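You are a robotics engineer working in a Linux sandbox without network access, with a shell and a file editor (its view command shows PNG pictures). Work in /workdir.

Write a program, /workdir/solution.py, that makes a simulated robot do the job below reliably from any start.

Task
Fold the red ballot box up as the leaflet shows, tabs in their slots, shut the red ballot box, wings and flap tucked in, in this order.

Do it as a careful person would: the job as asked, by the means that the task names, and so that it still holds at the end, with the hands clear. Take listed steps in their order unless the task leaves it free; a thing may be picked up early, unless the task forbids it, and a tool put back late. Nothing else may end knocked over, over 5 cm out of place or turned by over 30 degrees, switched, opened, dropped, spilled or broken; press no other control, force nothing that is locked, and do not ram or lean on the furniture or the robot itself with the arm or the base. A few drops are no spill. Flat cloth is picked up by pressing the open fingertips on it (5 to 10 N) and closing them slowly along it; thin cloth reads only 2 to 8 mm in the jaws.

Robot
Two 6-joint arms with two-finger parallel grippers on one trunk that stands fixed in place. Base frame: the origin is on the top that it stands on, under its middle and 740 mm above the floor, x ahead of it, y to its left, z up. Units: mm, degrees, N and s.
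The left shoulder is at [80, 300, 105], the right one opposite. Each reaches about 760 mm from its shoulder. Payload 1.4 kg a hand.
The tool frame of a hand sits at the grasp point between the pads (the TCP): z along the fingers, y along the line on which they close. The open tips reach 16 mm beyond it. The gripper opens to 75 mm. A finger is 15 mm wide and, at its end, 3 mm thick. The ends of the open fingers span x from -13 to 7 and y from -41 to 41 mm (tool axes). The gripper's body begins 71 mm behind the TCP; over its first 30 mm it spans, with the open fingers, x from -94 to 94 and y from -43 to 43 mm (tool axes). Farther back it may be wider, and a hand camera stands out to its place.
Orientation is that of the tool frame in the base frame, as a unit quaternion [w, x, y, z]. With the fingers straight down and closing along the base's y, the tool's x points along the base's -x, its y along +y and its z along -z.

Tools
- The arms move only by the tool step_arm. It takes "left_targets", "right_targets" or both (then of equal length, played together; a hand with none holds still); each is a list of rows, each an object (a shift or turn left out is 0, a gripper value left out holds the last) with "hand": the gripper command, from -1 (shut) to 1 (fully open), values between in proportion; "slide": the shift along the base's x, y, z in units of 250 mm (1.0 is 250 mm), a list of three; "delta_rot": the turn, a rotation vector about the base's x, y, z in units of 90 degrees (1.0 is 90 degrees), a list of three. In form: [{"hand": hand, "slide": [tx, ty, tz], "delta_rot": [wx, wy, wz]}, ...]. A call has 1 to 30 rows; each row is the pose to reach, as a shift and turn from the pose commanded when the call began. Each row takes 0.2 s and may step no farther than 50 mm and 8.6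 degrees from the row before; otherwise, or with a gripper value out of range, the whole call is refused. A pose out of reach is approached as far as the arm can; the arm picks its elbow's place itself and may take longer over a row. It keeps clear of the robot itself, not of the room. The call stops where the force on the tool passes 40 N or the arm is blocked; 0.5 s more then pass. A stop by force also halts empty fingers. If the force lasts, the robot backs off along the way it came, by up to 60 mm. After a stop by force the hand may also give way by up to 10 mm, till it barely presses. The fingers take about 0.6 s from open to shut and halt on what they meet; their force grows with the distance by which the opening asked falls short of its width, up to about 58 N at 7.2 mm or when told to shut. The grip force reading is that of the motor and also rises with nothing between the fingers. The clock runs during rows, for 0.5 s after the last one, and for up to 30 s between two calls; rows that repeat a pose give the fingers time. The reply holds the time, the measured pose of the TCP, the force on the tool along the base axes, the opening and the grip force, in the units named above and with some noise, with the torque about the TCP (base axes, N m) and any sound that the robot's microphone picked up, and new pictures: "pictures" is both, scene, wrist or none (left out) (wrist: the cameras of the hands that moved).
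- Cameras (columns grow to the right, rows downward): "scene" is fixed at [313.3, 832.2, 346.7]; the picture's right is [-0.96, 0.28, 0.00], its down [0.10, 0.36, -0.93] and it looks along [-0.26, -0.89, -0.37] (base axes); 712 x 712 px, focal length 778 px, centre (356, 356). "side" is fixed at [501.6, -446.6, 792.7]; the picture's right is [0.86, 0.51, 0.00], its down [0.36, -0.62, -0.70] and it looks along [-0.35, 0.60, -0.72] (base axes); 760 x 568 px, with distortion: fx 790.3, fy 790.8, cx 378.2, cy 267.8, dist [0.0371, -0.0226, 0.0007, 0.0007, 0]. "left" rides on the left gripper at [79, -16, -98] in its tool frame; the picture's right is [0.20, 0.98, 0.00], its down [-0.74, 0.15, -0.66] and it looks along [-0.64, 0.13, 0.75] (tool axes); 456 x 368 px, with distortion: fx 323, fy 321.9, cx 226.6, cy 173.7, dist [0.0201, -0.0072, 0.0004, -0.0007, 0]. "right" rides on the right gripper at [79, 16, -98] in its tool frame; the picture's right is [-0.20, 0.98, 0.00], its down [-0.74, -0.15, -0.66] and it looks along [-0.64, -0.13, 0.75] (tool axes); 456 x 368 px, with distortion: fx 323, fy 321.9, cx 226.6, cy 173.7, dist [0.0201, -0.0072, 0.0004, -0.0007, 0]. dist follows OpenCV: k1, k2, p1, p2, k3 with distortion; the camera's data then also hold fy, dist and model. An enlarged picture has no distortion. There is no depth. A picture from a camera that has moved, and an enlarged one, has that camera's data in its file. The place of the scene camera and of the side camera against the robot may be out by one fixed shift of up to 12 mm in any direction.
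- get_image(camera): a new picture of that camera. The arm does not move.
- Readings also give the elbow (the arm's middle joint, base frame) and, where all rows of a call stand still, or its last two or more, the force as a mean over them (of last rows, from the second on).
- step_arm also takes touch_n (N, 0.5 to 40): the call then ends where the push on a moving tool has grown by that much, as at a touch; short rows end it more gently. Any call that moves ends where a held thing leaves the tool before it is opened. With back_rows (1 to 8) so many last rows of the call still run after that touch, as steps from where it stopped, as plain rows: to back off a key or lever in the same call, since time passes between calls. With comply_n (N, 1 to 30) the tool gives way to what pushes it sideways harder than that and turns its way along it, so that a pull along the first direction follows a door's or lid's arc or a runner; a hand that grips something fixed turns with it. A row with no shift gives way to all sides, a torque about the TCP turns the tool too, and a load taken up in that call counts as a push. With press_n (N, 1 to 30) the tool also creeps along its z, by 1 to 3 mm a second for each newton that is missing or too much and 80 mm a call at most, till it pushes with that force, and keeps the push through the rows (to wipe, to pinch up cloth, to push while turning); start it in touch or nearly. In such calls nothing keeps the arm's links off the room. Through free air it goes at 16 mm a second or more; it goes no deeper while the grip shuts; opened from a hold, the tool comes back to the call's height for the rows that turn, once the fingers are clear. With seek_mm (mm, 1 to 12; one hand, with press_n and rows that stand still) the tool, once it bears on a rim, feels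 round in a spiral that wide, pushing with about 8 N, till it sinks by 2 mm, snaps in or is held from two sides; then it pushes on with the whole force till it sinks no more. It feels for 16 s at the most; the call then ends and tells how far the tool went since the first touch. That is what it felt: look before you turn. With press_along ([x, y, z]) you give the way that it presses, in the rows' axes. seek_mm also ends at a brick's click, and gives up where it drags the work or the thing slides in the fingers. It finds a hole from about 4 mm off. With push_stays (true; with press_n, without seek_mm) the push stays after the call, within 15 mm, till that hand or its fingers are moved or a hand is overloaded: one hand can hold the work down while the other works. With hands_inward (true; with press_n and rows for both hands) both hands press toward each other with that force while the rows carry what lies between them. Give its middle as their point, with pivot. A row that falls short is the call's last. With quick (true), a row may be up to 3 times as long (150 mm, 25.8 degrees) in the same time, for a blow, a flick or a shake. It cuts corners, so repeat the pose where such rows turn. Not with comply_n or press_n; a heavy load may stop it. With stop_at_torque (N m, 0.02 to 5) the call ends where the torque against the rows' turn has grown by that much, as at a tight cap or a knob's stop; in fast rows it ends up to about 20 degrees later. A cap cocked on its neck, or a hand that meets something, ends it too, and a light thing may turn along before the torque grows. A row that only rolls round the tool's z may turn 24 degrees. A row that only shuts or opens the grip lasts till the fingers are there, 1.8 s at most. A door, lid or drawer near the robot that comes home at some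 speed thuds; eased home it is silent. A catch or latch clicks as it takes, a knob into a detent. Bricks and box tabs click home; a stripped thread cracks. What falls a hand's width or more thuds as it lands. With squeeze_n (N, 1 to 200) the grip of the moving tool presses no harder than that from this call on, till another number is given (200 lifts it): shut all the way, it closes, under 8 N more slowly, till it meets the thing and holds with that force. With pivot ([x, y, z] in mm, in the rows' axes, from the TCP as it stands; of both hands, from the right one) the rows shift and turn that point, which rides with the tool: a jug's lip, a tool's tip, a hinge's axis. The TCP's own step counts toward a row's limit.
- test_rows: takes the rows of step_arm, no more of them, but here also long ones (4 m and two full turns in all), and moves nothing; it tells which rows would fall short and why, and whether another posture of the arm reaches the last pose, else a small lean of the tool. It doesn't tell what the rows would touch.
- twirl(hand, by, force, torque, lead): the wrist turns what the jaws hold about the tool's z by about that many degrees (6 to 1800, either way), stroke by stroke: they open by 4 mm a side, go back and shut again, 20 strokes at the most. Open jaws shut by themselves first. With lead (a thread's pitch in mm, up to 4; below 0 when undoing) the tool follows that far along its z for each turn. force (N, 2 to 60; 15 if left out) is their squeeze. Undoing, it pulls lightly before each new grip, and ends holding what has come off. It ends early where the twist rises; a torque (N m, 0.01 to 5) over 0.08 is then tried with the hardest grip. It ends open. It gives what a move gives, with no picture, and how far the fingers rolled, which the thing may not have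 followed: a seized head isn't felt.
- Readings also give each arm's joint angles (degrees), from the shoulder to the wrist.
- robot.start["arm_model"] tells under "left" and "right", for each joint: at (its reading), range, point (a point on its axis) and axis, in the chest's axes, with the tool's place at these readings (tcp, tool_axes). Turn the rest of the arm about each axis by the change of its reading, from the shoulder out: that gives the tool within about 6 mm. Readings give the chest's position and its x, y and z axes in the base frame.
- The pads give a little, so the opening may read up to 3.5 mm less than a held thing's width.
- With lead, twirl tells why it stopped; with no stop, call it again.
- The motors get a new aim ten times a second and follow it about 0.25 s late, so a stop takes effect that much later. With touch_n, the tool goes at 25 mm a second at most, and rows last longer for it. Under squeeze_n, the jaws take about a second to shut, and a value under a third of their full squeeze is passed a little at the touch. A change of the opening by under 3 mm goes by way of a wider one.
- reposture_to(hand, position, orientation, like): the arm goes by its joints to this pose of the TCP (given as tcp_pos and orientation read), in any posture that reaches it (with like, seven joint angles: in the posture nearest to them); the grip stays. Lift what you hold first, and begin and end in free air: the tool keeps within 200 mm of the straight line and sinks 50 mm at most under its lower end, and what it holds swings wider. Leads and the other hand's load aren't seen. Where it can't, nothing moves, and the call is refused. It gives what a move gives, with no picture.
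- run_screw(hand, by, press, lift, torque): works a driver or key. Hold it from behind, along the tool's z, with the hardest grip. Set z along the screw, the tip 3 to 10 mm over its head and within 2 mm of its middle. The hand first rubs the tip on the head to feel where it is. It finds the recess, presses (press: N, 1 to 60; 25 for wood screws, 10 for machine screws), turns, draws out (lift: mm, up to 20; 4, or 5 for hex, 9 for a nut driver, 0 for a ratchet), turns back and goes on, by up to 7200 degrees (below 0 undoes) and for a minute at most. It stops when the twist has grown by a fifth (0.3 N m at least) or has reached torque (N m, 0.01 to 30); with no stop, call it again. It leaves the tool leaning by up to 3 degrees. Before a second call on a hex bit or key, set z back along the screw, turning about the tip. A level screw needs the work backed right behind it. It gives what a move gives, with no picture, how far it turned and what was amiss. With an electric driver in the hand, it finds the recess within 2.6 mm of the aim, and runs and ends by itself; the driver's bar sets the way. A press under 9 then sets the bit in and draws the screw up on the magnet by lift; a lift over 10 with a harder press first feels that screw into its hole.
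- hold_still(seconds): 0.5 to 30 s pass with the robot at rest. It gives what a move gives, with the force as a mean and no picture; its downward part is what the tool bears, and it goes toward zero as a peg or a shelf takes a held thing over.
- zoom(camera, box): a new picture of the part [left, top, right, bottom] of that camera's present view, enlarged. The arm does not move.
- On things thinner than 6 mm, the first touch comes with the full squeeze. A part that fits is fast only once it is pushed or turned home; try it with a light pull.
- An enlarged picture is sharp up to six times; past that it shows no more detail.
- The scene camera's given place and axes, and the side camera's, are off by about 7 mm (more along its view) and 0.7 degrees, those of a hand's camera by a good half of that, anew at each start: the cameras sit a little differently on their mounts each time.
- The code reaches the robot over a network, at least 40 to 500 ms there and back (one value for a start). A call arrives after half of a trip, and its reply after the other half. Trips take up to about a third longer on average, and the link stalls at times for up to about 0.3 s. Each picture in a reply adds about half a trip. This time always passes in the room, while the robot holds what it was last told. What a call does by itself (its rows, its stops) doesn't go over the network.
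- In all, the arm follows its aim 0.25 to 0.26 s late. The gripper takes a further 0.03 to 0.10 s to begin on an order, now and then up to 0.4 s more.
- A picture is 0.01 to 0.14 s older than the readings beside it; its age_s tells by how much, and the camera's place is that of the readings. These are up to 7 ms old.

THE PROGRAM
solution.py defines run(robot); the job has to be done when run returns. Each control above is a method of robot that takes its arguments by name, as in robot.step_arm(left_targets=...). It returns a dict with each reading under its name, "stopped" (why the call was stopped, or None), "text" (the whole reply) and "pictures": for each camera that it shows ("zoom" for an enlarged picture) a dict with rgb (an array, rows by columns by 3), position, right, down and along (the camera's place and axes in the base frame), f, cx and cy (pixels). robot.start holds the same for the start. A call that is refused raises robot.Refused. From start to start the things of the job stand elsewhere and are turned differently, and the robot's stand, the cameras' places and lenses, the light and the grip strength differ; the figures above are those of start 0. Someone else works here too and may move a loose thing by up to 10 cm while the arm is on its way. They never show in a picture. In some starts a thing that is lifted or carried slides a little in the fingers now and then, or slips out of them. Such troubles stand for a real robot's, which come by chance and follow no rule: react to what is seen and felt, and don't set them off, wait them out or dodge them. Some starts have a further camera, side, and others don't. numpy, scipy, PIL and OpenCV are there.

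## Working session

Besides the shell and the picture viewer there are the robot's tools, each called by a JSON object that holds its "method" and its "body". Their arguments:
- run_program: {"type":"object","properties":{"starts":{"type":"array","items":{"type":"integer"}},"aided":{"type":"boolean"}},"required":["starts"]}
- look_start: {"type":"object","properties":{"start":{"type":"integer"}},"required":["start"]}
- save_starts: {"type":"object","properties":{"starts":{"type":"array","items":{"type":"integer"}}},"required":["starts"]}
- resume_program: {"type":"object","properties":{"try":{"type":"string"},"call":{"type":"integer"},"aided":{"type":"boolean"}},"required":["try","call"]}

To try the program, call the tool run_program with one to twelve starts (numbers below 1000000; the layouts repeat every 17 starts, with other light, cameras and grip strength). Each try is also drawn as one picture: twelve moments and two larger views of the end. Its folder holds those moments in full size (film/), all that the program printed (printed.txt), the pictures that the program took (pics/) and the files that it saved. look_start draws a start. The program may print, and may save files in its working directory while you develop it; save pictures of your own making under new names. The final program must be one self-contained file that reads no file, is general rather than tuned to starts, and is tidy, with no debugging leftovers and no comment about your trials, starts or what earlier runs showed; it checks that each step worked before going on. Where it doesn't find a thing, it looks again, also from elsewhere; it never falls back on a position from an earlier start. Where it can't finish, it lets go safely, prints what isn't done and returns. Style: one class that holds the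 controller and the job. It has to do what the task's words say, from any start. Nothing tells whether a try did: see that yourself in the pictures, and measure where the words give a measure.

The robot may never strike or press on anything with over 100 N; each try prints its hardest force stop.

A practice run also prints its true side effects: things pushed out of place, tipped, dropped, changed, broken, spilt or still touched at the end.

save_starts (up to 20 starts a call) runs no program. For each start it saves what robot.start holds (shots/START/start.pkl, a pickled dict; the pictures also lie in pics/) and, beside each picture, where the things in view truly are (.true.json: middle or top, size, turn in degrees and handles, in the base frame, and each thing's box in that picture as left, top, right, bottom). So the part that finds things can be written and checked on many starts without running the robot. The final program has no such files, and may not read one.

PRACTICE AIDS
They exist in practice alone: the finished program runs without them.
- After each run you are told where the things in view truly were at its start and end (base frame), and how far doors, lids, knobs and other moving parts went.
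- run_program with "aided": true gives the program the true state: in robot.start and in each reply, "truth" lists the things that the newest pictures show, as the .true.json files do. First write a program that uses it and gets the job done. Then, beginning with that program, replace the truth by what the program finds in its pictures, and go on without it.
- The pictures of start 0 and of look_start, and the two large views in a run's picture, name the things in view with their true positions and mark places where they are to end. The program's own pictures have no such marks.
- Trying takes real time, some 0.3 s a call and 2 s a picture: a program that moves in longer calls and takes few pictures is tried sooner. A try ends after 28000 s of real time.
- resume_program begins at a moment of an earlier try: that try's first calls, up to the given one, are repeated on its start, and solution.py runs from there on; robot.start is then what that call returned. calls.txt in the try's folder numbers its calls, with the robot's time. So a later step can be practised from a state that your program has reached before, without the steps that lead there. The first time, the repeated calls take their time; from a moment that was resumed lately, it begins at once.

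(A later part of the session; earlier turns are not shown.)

```bash
cd /workdir && sed -n 1,300p dev/c_ctl.py
```

```text
class Unfinished(Exception):
    """A step of the job could not be done."""


class BallotBoxJob:
    """Controller and job: calibrates on the blank, then folds the box step by step."""

    ARM_SPREAD = np.array([20, 12, 6, 0.4, 1.2, 0.2, 0.8, 0.8, 1.0, 3, 2, 4, 4, 4, 4, 0.6, 0.6, 0.6])
    CAMERA_SPREAD = np.array([8, 8, 8, 0.7, 0.7, 0.7])
    VIEWS = ((80, 50), (50, 64), (92, 22))  # a hand camera's heading from straight ahead, and its dip

    def __init__(self, robot):
        self.robot = robot
        self.reading = robot.start
        self.box = np.zeros(len(STATE))
        self.attempt = 0
        self.edge = np.inf                               # x of the table's far edge
        self.error = {h: np.zeros(18) for h in HANDS}    # stand, joint offsets, camera mount
        self.mount, self.eye, self.fixed = {}, {}, {}
        self.holder = self.handle = None                 # the hand that grips the front wall, and its pose there
        self.presser = None                              # the hand that keeps the box down by a side wall
        self.rolling = None                              # the end whose side wall is being rolled
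        self.clicks = dict.fromkeys(MARK, 0)             # how many tabs have clicked home at each end
        self.unsure = set()
        self.sent = {h: self.read_pose(h) for h in HANDS}
        self.first_joints = {h: self.joints(h) for h in HANDS}
        self.grip = {h: 75.0 for h in HANDS}
        self.load = {h: (np.zeros(3), np.zeros(3)) for h in HANDS}    # force, and where on the tool
        for name, picture in robot.start["pictures"].items():
            view = make_view(picture, name)
            if name in HANDS:
                p, r = chain(name, np.delete(robot.start["arm_model"][name]["at"], 2))[0]
                self.mount[name], self.eye[name] = ((view.given[0] - p) @ r, r.T @ view.given[1]), view
            else:
                self.fixed[name], self.error[name] = view, np.zeros(6)

    # ------------------------------------------------------------ readings

    def call(self, control, **arguments):
        reply = getattr(self.robot, control)(**arguments)
        if "left_tcp_pos" in reply:
            self.reading = reply
        if self.rolling:
            self.clicks[self.rolling] += "".join(re.findall("heard: .*", reply["text"])).count("click")
        return reply

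    @property
    def seated(self):
        """The ends whose tabs are in their slots."""
        return [end for end in MARK if self.clicks[end] >= 2]

    def read_pose(self, hand):
        r = Rotation.from_quat(np.roll(self.reading[hand + "_orientation"], -1)).as_matrix()
        return self.reading[hand + "_tcp_pos"] + TIP * r[:, 2], r

    def joints(self, hand):
        return joints_for(hand, self.read_pose(hand))

    def pose(self, hand):
        """Where the tool truly is, bent by what it pushes with."""
        q = self.joints(hand)
        return true_pose(hand, q, self.error[hand], sag(hand, q) - FLEX * torques(hand, q, *self.load[hand]))

    def opening(self, hand):
        return self.reading[hand + "_gripper_width"]

    def force(self, hand):
        """The force on the tool along the box's axes."""
        return np.array(self.reading.get(hand + "_mean force", self.reading[hand + "_contact_force"])) @ self.box_axes()

    def box_axes(self):
        return turn(z=self.box[3])

    def to_base(self, point):
        return self.box_axes() @ point + [self.box[0], self.box[1], 0]

    def to_box(self, point):
        return (point - np.array([self.box[0], self.box[1], 0])) @ self.box_axes()

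    def tip(self, hand):
        return self.to_box(self.pose(hand)[0])

    def state(self, angles=()):
        state = self.box.copy()
        for name, value in dict(angles).items():
            state[STATE[name]] = value
        return state

    def spot(self, panel, point, angles=()):
        """Place and axes of a point of the flat blank, in the box's axes, with some creases at other angles."""
        state = np.r_[np.zeros(6), self.state(angles)[6:]]
        r, p = (part[INDEX[panel]] for part in panel_frames(state))
        return r @ point + p, r

    def angle(self, name):
        return self.box[STATE[name]]

    # ------------------------------------------------------------ motion

    def aim(self, place, r, push=(0, 0, 0), grip=None, at=(0, 0, 0), angles=(), box=None, touch=()):
        """A waypoint in the box's axes: the place for the tool's point `at`, tool axes and the force to push with.

        The box may by then have other crease angles, or stand elsewhere (x, y, z, yaw)."""
        state = self.state(angles)
        state[:4] = state[:4] if box is None else box
        b = turn(z=state[3])
        return SimpleNamespace(pose=(b @ (place - r @ at) + [*state[:2], 0], b @ r), load=(b @ push, np.array(at)),
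                               grip=grip, state=state, touch=touch)

    def moved(self, aim, by, push=0.0, grip=None):
        """An aim shifted along the box's axes, with a share of its push."""
        return SimpleNamespace(pose=(aim.pose[0] + turn(z=aim.state[3]) @ by, aim.pose[1]), state=aim.state,
                               touch=aim.touch, load=(push * aim.load[0], aim.load[1]), grip=aim.grip if grip is None else grip)

    def backed(self, aim, distance):
        """An aim drawn back along the fingers, without its push."""
        return self.moved(aim, -distance * aim.pose[1][:, 2] @ turn(z=aim.state[3]))

    def command(self, hand, aim):
        """The motor angles to ask for, so that the soft arm gets to an aim."""
        q = motor_angles(hand, aim.pose, self.error[hand])
        return q + (GIVE + FLEX) * torques(hand, q, *aim.load)

    def move(self, step=25.0, hold=0, **ways):
        """Takes one or both hands through their waypoints, in step with each other."""
        ways = {h: w if isinstance(w, list) else [w] for h, w in ways.items()}
        self.drive({h: [(self.command(h, a), a.grip) for a in w] for h, w in ways.items()}, step, hold)
        for hand, way in ways.items():
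            self.load[hand] = way[-1].load

    def drive(self, ways, step=25.0, hold=0):
        """Plays lists of (motor angles, opening), straight in joint space between them."""
        rows, now = {h: [] for h in ways}, {h: joints_for(h, self.sent[h]) for h in ways}
        for k in range(max(map(len, ways.values()))):
            goals = {h: (np.clip(w[min(k, len(w) - 1)][0], LOW + 1, HIGH - 1), w[min(k, len(w) - 1)][1])
                     for h, w in ways.items()}
            count = 1
            for hand, (q, _) in goals.items():
                poses = [chain(hand, now[hand] + (q - now[hand]) * t)[0] for t in np.linspace(0, 1, 5)]
                for (p0, r0), (p1, r1) in zip(poses, poses[1:]):
                    count = max(count, int(4 * max(np.linalg.norm(p1 - p0) / step,
                                                   np.linalg.norm(turn_of(r1 @ r0.T)) / 7.5) + 0.999))
            for hand, (q, grip) in goals.items():
                self.grip[hand] = self.grip[hand] if grip is None else grip
                rows[hand] += [(now[hand] + (q - now[hand]) * (i + 1) / count, self.grip[hand]) for i in range(count)]
                now[hand] = q
        rows = {h: r + r[-1:] * hold for h, r in rows.items()}
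        for first in range(0, max(map(len, rows.values())), 30):
            targets = {}
            for hand, all_rows in rows.items():
                (p0, r0), part = self.sent[hand], [(chain(hand, q)[0], grip) for q, grip in all_rows[first:first + 30]]
                targets[hand + "_targets"] = [
                    {"slide": ((p - TIP * r[:, 2] - p0 + TIP * r0[:, 2]) / 250).tolist(),
                     "delta_rot": (turn_of(r @ r0.T) / 90).tolist(), "hand": float(np.clip(grip / 37.5 - 1, -1, 1))}
                    for (p, r), grip in part]
                self.sent[hand] = part[-1][0]
            reply = self.call("step_arm", **targets)
            if reply["stopped"] or "out of reach" in reply["text"]:
                rest = {h: [(joints_for(h, self.sent[h]), None)] for h in HANDS}
                self.sent, self.unsure = {h: self.read_pose(h) for h in HANDS}, set(HANDS)
                slid = re.search(r"row (\d+) \((\w+) hand\): the held thing left", reply["text"])
                if slid and slid[2] != self.holder:
                    self.drive({h: way for h, way in rest.items() if h not in rows} or rest, step, 1)
                    return self.drive({h: r[first + int(slid[1]) - 1:] for h, r in rows.items()}, step)
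                raise Unfinished(reply["stopped"] or "a pose was out of reach")

    def shapes(self, hand, q, opening, asked=None):
        """An arm as it truly stands, and as the robot's own guard takes it to stand."""
        return (arm_shape(hand, q, opening, self.error[hand]),
                arm_shape(hand, q if asked is None else asked, opening, np.zeros(12)))

    def shape(self, hand):
        return [np.vstack(parts) for parts in self.shapes(hand, self.joints(hand), self.opening(hand))]

    def sweep(self, hand, way):
        """The shape of an arm all along a way."""
        along = [self.shapes(hand, motor_angles(hand, a.pose, self.error[hand]), a.grip or 0) for a in way[::-2]]
        return [np.vstack(sum(parts, ())) for parts in zip(*along)]

    def rooms(self, hand, q, opening, frames, other, touch=None, asked=None):
        """How far an arm keeps from its own root, the stand, the other arm, the table, the card and its own axis.

        At work the fingers need less room, and none from the panels that they are to touch."""
        shapes = self.shapes(hand, q, opening, asked)
        own = [(gap(tool, root) + 3, gap(np.vstack([middle, tool]), STAND_BALLS) + 3, gap(np.vstack([root, middle, tool]), rest))
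               for (root, middle, tool), rest in zip(shapes, other)]
        outer = np.vstack(shapes[0][:0:-1])
        size, slack = outer[:, 3], np.zeros(len(outer))
        if touch is not None:
            slack[:2 * len(FINGER_SKIN)] = np.tile(np.minimum(2.2 + FINGER_SKIN[:, 2] / 36, 1), 2)
        table = np.where(outer[:, 0] > self.edge, np.hypot(outer[:, 0] - self.edge, outer[:, 2].clip(0)), outer[:, 2])
        card = np.minimum(card_distance(frames, outer[:, :3], [n for n in NAMES if n not in (touch or ())]) + 8 * slack,
                          card_distance(frames, outer[:, :3], touch or ()) + 35 * slack)
        return np.array([*np.min(own, 0), (table + 35 * slack - size).min(), (card - size).min(), wrist_reach(q) - 35])

    def room(self, hand, way, other, floor=-np.inf):
        """The least room along a way; the count ends once it is under the floor."""
        least = np.inf
        for aim in way[-1:] + way[:-1]:
            q, asked = motor_angles(hand, aim.pose, self.error[hand]), self.command(hand, aim)
            least = min(least, 3 * joint_room(q), 3 * joint_room(asked) + 6)
            if least > floor:
                least = min(least, *self.rooms(hand, q, aim.grip or 0, panel_frames(aim.state), other, aim.touch, asked))
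            if least <= floor:
                break
        return least

    def roomiest(self, hand, ways, other=None, enough=25):
        """The first of some ways that has room enough, or else the one with the most room."""
        other, best, most = self.shape(OTHER[hand]) if other is None else other, None, 3 - 3 * min(self.attempt, 2)
        for way in ways:
            room = self.room(hand, way, other, most)
            if room > most:
                best, most = way, room
            if most >= enough:
                break
        if best is None:
            raise Unfinished(f"the {hand} hand has no room to work")
        return best

    def give_way(self, hand, way):
        """Sends an idle hand home if it is near a way of the other one."""
        if gap(self.shape(hand)[0], self.sweep(OTHER[hand], way)[0]) < 70:
            self.travel(hand, HOME)

    def follow(self, hand, way, within=2.0, tries=4, offset=np.zeros(3), free=(1, 1, 1)):
        """Goes through aims and corrects, along the free axes, for what the soft arm lacks; gives the last correction."""
        way = way if isinstance(way, list) else [way]
        for k, aim in enumerate(way + way[-1:] * tries):
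            self.move(hold=1, **{hand: self.moved(aim, offset, 1)})
            lack = (aim.pose[0] - self.pose(hand)[0]) @ turn(z=aim.state[3]) * free
            self.trace(hand, aim, lack, offset)
            if k >= len(way) - 1 and (np.linalg.norm(lack) < within or np.linalg.norm(self.force(hand)) > 31):
                break
            offset = np.clip(offset + 0.8 * np.clip(lack, -12, 12), -25, 25)
        return offset

    def travel(self, hand, goal, grip=None, margin=20, hold=0):
        """Takes a hand through free air to an aim or to motor angles."""
        if isinstance(goal, SimpleNamespace):
            goal, grip = motor_angles(hand, goal.pose, self.error[hand]), goal.grip
        start, grip = joints_for(hand, self.sent[hand]), self.grip[hand] if grip is None else grip
        goal, frames, other = np.clip(goal, LOW + 1, HIGH - 1), panel_frames(self.box), self.shape(OTHER[hand])
        opening = min(grip, self.grip[hand])
        ends = [(q, self.rooms(hand, q, opening, frames, other)) for q in (start, goal)]

        def is_free(q):
            need = np.min([room - 3 + 0.15 * np.linalg.norm((q - end) * SWEEP) for end, room in ends], 0)
            return (self.rooms(hand, q, opening, frames, other) > np.minimum(need, margin)).all()

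        way = free_way(start, goal, is_free)
        if way is None:
            raise Unfinished(f"there is no free way for the {hand} hand")
        self.load[hand] = np.zeros((2, 3))
        way = [start] * (2 if opening < self.grip[hand] - 10 else 0) + [q for q in way for _ in range(2)]
        self.drive({hand: [(q, opening) for q in way[:-1]] + [(goal, grip)] * (3 if grip > opening else 1)}, 45, hold)
        if hand in self.unsure:
            self.take_over(hand, self.sent[hand])

    def take_over(self, hand, pose):
        """Sets the commanded pose, which the robot does not tell, to a known one near the hand."""
        p, r = self.sent[hand] = pose
        self.call("reposture_to", hand=hand, position=(p - TIP * r[:, 2]).tolist(),
                  orientation=np.roll(Rotation.from_matrix(r).as_quat(), 1).tolist())
        self.unsure.discard(hand)

    # ------------------------------------------------------------ looking

    def camera_pose(self, view, error=None):
        error = self.error[view.camera] if error is None else error
        if view.camera not in HANDS:
            return view.given[0] + error[:3], view.given[1] @ turn(*error[3:])
        p, r = true_pose(view.camera, view.joints[view.camera], error, view.bent)
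        place, look = self.mount[view.camera]
        return p + r @ (place + error[12:15]), r @ look @ turn(*error[15:])

    def note_robot(self, view):
        """Stores with a view how the robot stood."""
        view.joints = {h: self.joints(h) for h in HANDS}
        view.openings = {h: self.opening(h) for h in HANDS}
        if view.camera in HANDS:
            hand, (place, look) = view.camera, self.mount[view.camera]
            r = view.given[1] @ look.T
            q = view.joints[hand] = joints_for(hand, (view.given[0] - r @ place, r))
            view.bent = sag(hand, q) - FLEX * torques(hand, q, *self.load[hand])
        self.mask_robot(view, self.error)
        return view

    def mask_robot(self, view, errors):
        view.rods, view.hands = list(STAND), []
        for hand, q in view.joints.items():
            own, margin = hand == view.camera, 7 if errors[hand].any() else 18
            view.hands.append((true_pose(hand, q, errors[hand], view.bent if own else None), view.openings[hand],
                               5 if own else margin))
            view.rods += [(a, b, size + margin - 3) for a, b, size in arm_rods(hand, q, errors[hand])[:9 if own else 12]]

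    def picture(self, camera):
        return self.note_robot(make_view(self.call("get_image", camera=camera)["pictures"][camera], camera))
```

```bash
cd /workdir && sed -n 300,580p dev/c_ctl.py
```

```text
    def watch_ways(self, hand, heading, dip):
        """Aims at which the hand's camera overlooks the box, those nearest to a direction first."""
        place, look = self.mount[hand]
        camera = axes(look @ (0, -sind(6), cosd(6)), look[:, 1])
        wanted, *others = (self.box_axes().T @ turn(z=-SIGN[hand] * h) @ (cosd(d), 0, -sind(d))
                           for h, d in [(heading, dip), *product(range(0, 360, 20), (26, 38, 50, 62, 74))])
        for along in [wanted] + sorted(others, key=lambda a: -a @ wanted):
            for far, roll in product((370, 310, 430), sorted(range(-150, 181, 30), key=abs)):
                r = turn(*(SIGN[hand] * roll * along)) @ axes(along, np.array([0, 0, 1.0])) @ camera.T
                yield [self.aim((0, 15, 40) - far * along, r, grip=75, at=place)]

    def watch(self, hand, viewpoint):
        """Takes a free hand to where its camera overlooks the box."""
        other = [balls + (0, 0, 0, 35) for balls in self.shape(OTHER[hand])]
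        aim = self.roomiest(hand, self.watch_ways(hand, *viewpoint), other, 30)[0]
        if np.linalg.norm((self.command(hand, aim) - self.joints(hand)) * SWEEP) > 70:
            self.travel(hand, aim, hold=2)

    def overlook(self, viewpoint):
        """Views from the fixed cameras, and from the free hands once they are out of the way."""
        free = [hand for hand in HANDS if hand not in (self.holder, self.presser)]
        for hand in sorted(free, key=lambda h: self.tip(h)[2]):
            with suppress(Unfinished):
                self.watch(hand, viewpoint)
        return [self.picture(camera) for camera in (*free, *self.fixed)]

    def spread(self, creases):
        """How far each part of the box's state may be from what is expected; the named creases may be anywhere."""
        shift = 4 if self.presser else 10 if self.holder else 30
        spread = {**dict.fromkeys(NAMES[1:], 3), "x": shift, "y": shift, "yaw": shift / 2, "front": 0 if self.holder else 10,
                  "back": 8, "lid": 8, "back ear+": 6, "back ear-": 6, **dict.fromkeys(creases, ANYWHERE)}
        for end in self.seated:
            spread.update(dict.fromkeys(side_panels(end), 0), front=min(2, spread["front"]), back=4)
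        return np.array([spread.get(name, 0) for name in STATE], float)

    def rating(self, views, state, spread):
        """How much of the red the box covers in a state, less what it covers of the rest and how unlikely the state is."""
        if state[STATE["back"]] + state[STATE["lid"]] > 183:
            return -np.inf
        frames = panel_frames(state)
        return (sum(view.votes[covered(view, view.pose, frames)].sum() for view in views)
                - 60 * np.log1p(((state - self.box) / spread.clip(1e-3)) ** 2).sum())

    def settle(self, views, state, spread):
        """Shifts the box and turns its large panels for as long as the rating rises."""
        steps = np.diag([1, 1] + [0.5] * (len(STATE) - 2))
        moves = [steps[STATE[name]] for name in ("x", "y", "yaw", "front", "back", "lid", "flap", "back ear+", "back ear-")
                 if spread[STATE[name]] > 3 or name == "yaw"] + [steps[STATE["back"]] - steps[STATE["lid"]]]
        best = self.rating(views, state, spread)
        for size, move, side in product((24, 12, 12, 6, 6, 3, 3), moves, (1, -1)):
            while (value := self.rating(views, state + side * size * move, spread)) > best:
                state, best = state + side * size * move, value
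        return state

    def scan(self, views, state, spread):
        """Tries all angles of the creases that may be anywhere; the edges tell where the red alone does not."""
        for crease in NAMES[1:]:
            if spread[STATE[crease]] < ANYWHERE or crease.startswith(("top", "inner")):
                continue
            borne = np.isin(RIM[:, 0], [INDEX[name] for name in borne_by(crease)])
            options = sorted(crease_options(state, crease, spread), key=lambda option: self.rating(views, option, spread))
            state = max([state] + options[-32:], key=lambda option: self.rating(views, option, spread) + 60 * (option is state)
                        + sum(edge_rating(view, view.pose, panel_frames(option), RIM[borne], RIM[~borne]) for view in views))
        return state

    def fit_box(self, views, start, spread):
        """Fits the box's state to the edges in views; each camera may be off by a little."""
        n, free = len(STATE), spread == ANYWHERE
        slack = np.ravel([np.repeat((2.5, 0.6) if view.camera in HANDS else (1.0, 0.05), 3) for view in views])

        def model(x):
            frames = panel_frames(x[:n])
            return [((v.pose[0] + e[:3], v.pose[1] @ turn(*e[3:])), frames) for v, e in zip(views, x[n:].reshape(-1, 6))]

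        fit = fit_edges(views, model, np.r_[start, 0 * slack], np.r_[np.where(free, start, self.box), 0 * slack],
                        np.r_[np.where(free, 6, spread), slack], (10, 6, 3, 3), 0.08)
        sought, agreed = (np.bincount(np.concatenate(panels), minlength=len(NAMES)) for panels in zip(
            *((m.sought, m.panel[agree]) for m, agree in zip(fit.matches, fit.agree))))
        fit.x, fit.agreement, fit.least = fit.x[:n], agreed.sum() / max(100, sought.sum()), ((agreed + 5) / (sought + 5)).min()
        fit.rating = self.rating(views, fit.x - np.eye(n)[STATE["lid"]], spread) + EDGE_WORTH * (agreed - 0.35 * sought).sum()
        return fit

    def see_box(self, views, creases):
        """The best fit to some views; where the named creases do not explain them, the box or any other crease has moved."""
        for view in views:
            view.pose = self.camera_pose(view)
            view.votes = red_votes(view, view.pose, self.to_base((0, 0, 30)))
        best = None
        for loose, moved in ((creases, False), (creases, True), (NAMES[1:], False)):
            spread = self.spread(loose)
            state = self.settle(views, self.box if moved else self.scan(views, self.box, spread), spread)
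            fit = self.fit_box(views, self.scan(views, state, spread), spread)
            if best is None or fit.rating > best.rating + 600:
                best = fit
            if best.agreement > 0.8 and best.least > 0.3:
                break
        return best

    def look(self, creases=()):
        """Finds how the box stands and is folded, after a step that has moved some creases, the first one above all."""
        views = []
        for end in self.seated:
            self.expect(zip(side_panels(end), ROLLED))
        for viewpoint in self.VIEWS[::-1 if "lid" in creases[:1] else 1]:
            views = [view for view in views if view.camera in HANDS] + self.overlook(viewpoint)
            fit = self.see_box(views, creases)
            if fit.agreement > 0.75 and fit.doubt[:2].max() < 2.8 and all(fit.doubt[STATE[c]] < 2.2 for c in creases[:1]):
                break
        if fit.agreement < 0.55:
            raise Unfinished("the box is not to be made out")
        self.box = fit.x

    # ------------------------------------------------------------ calibration

    def find_blank(self):
        """Finds the flat blank with the fixed cameras; failing that, with the hands' cameras too."""
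        for viewpoint in (None, *self.VIEWS):
            views = self.overlook(viewpoint) if viewpoint else [self.picture(camera) for camera in self.fixed]
            score, (x, y, yaw) = search_blank(views, [self.camera_pose(v) for v in views])
            self.box[[0, 1, 3]] = (x, y, yaw) if score > 0.4 else (200, 0, 90)
            if score > 0.4:
                return
        raise Unfinished("the blank is nowhere to be seen")

    def lies_still(self):
        """Whether the fixed cameras still show the blank where it was."""
        views, frames = [self.picture(camera) for camera in self.fixed], panel_frames(self.box)
        matches = [match_edges(view, self.camera_pose(view), frames, 3) for view in views]
        return sum((abs(m.offset) < 1.5).sum() for m in matches) > 0.7 * sum(len(m.sought) for m in matches)

    def survey_aims(self, hand):
        """Varied postures from which the hand's camera sees much of the blank."""
        s, frames, random = SIGN[hand], panel_frames(self.box), np.random.default_rng(0)
        view = self.eye[hand]
        place, look = self.mount[hand]
        options = []
        for _ in range(1500):
            tip = self.to_base([random.uniform(-130, 130), random.uniform(-120, 100), random.uniform(50, 150)])
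            r = (turn(z=np.degrees(np.arctan2(tip[1] - 300 * s, tip[0] - 60))) @ turn(y=random.uniform(-45, 15))
                 @ turn(x=random.uniform(-45, 45)) @ turn(z=random.uniform(-100, 100)) @ DOWN)
            q = joints_for(hand, (tip, r))
            if joint_room(q) < 10 or s * tip[1] < -70 or not self.is_roomy(hand, q):
                continue
            view.rods, view.hands = STAND, [((tip, r), 0, 5)]
            pixels = silhouette(view, (tip + r @ place, r @ look), frames, RIM[::3]).pixels
            if len(pixels) > 30:
                options.append((np.sqrt(len(pixels)) * np.linalg.det(np.cov(pixels.T)) ** 0.25, q))
            if len(options) >= 90:
                break
        options = [q for _, q in sorted(options, key=lambda o: -o[0])[:45]]
        chosen = options[:1]
        while len(chosen) < min(8, len(options)):
            chosen.append(max(options, key=lambda q: min(np.linalg.norm((q - c) * [2, 2, 2, 1.5, 1.5, 0.6])
                                                         for c in chosen)))
        return chosen[:1] + sorted(chosen[1:], key=lambda q: q[5])

    def is_roomy(self, hand, q):
        """Whether the uncalibrated hand stays over the blank, well above it and away from the robot."""
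        root, middle, tool = arm_shape(hand, q, 0, self.error[hand])
        depth = self.to_box(tool[:, :3])[:, 1]
        return ((tool[:, 2] - tool[:, 3]).min() > 40 and gap(tool, root) > 25 and depth.max() < 230
                and depth.min() > -260 and gap(np.vstack([middle, tool]), STAND_BALLS) > 40)

    def calibrate(self):
        """Finds the errors of arms and cameras, and the blank's place, from pictures of the flat blank."""
        for hand in HANDS:
            self.take_over(hand, (self.sent[hand][0] + [-20, 0, 10], self.sent[hand][1]))
        for _ in range(4):
            self.error = {name: 0 * error for name, error in self.error.items()}
            self.find_blank()
            views, apexes = [self.picture(camera) for camera in self.fixed], []
            self.adjust(views, [], (14, 9, 5, 3))
            if all(self.survey(hand, views, apexes) for hand in HANDS) and np.median(self.adjust(views, apexes, (5, 3, 3))) > 0.7:
                return
        raise Unfinished("the arms could not be calibrated on the blank")

    def survey(self, hand, views, apexes):
        """Gathers a hand's views of the blank and of its own fingertips; tells whether they can be used."""
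        for q in self.survey_aims(hand):
            with suppress(Unfinished):
                self.travel(hand, q, 0, 30, hold=2)
                self.add_view(views, self.picture(hand))
        enough = sum(view.camera == hand for view in views) > 3
        if enough:
            with suppress(Unfinished):
                apexes += self.see_fingertips(hand, views)
        self.travel(hand, HOME, 0)
        return enough and self.lies_still()

    def misread(self, hand, error):
        """How far an arm's errors put the tool from its first reading, which is good to a few millimetres."""
        q = self.first_joints[hand]
        return (true_pose(hand, q, error)[0] - chain(hand, q)[0][0]) / 2

    def add_view(self, views, view):
        """Brings a hand's view into the calibration of its arm."""
        hand, pose, frames = view.camera, self.camera_pose(view), panel_frames(self.box)
        du, dv = np.degrees(picture_shift(view, pose, frames, 36 if self.error[hand].any() else 54) / view.focal)

        def moved(x):
            return pose[0] + x[:3], pose[1] @ turn(*x[3:])

        def follow(x):
            p, r = moved(x)
            tool = r @ (self.mount[hand][1] @ turn(*self.error[hand][15:])).T
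            k = HANDS.index(hand)
            view.hands[k] = ((p - tool @ (self.mount[hand][0] + self.error[hand][12:15]), tool), *view.hands[k][1:])

        fit = fit_edges([view], lambda x: [(moved(x), frames)], [0, 0, 0, dv, -du, 0], np.zeros(6),
                        np.array([10, 10, 10, 4, 4, 4.0]), (16, 12, 8, 5, 3, 3), before=follow)
        if fit.share[0] < 0.6:
            return
        views.append(view)
        view.match = match_edges(view, moved(fit.x), frames, 2)
        own = [v for v in views if v.camera == hand]

        def errors(x):
            return np.concatenate([edge_errors(v, self.camera_pose(v, x), frames, v.match) / 3 for v in own]
                                  + [x / self.ARM_SPREAD, self.misread(hand, x)])

        x = self.error[hand].copy()
        for _ in range(3):
            base = errors(x)
            x -= np.linalg.lstsq(np.column_stack([(errors(x + d) - base) / 0.02 for d in 0.02 * np.eye(18)]), base,
                                 rcond=None)[0]
        self.error[hand] = x

    def see_fingertips(self, hand, views):
        """Pixels of the fingertips, open and shut, seen against the plain floor of the blank."""
        end = np.sign(self.to_box(SHOULDER[hand])[0])
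        aim = self.roomiest(hand, ([self.aim((10 * end, y, 42), turn(z=roll) @ axes((0, -lean, -1), (0, -1, 0)), grip=75)]
                                   for roll in (0, 180, 30, -30, 150, -150, 60, -60, 120, -120, 90, -90)
                                   for lean, y in product((0.45, 0.25), (0, -20))), enough=32)[0]
        found = []
        for grip, sides in ((75, (1, -1)), (0, (0,))):
            aim.grip = grip
            self.travel(hand, aim, hold=5)
            view = self.picture(hand)
            views.append(view)
            p, r = self.pose(hand)
            for side in sides:
                point = np.array([5.7, side * (self.opening(hand) / 2 + 1.1), -0.5])
                guess, behind = project(view, self.camera_pose(view), p + np.array([point, point - [0, 0, 8]]) @ r.T)
                apex = finger_apex(view, guess, unit(guess - behind))
                if apex is not None:
                    found.append((view, point, apex))
        return found

    def adjust(self, views, apexes, reaches):
        """One fit of the blank's place and all errors to all views; gives the share of the outline found in each."""
        names = sorted({v.camera for v in views})
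        spreads = [self.ARM_SPREAD if c in HANDS else self.CAMERA_SPREAD for c in names]
        cuts = np.cumsum([3] + [len(s) for s in spreads])

        def errors_of(x):
            return {**self.error, **dict(zip(names, np.split(x, cuts)[1:]))}

        def model(x):
            state, errors = np.zeros(len(STATE)), errors_of(x)
            state[[0, 1, 3]] = x[:3]
            frames = panel_frames(state)
            return [(self.camera_pose(v, errors[v.camera]), frames) for v in views]

        def tool_errors(x):
            out = [np.zeros(0)] + [self.misread(hand, errors_of(x)[hand]) for hand in HANDS if hand in names]
            for view, point, pixel in apexes:
                error, (place, look) = errors_of(x)[view.camera], self.mount[view.camera]
                out.append((project(view, (place + error[12:15], look @ turn(*error[15:])), point) - pixel) / 0.5)
            return np.concatenate(out)

        def mask(x):
            for view in views:
                self.mask_robot(view, errors_of(x))

        x = np.concatenate([self.box[[0, 1, 3]]] + [self.error[c] for c in names])
        fit = fit_edges(views, model, x, np.r_[x[:3], np.zeros(len(x) - 3)], np.concatenate([[50, 50, 20]] + spreads),
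                        reaches, extra=tool_errors, before=mask)
        self.box[[0, 1, 3]], self.error = fit.x[:3], errors_of(fit.x)
        return fit.share
```

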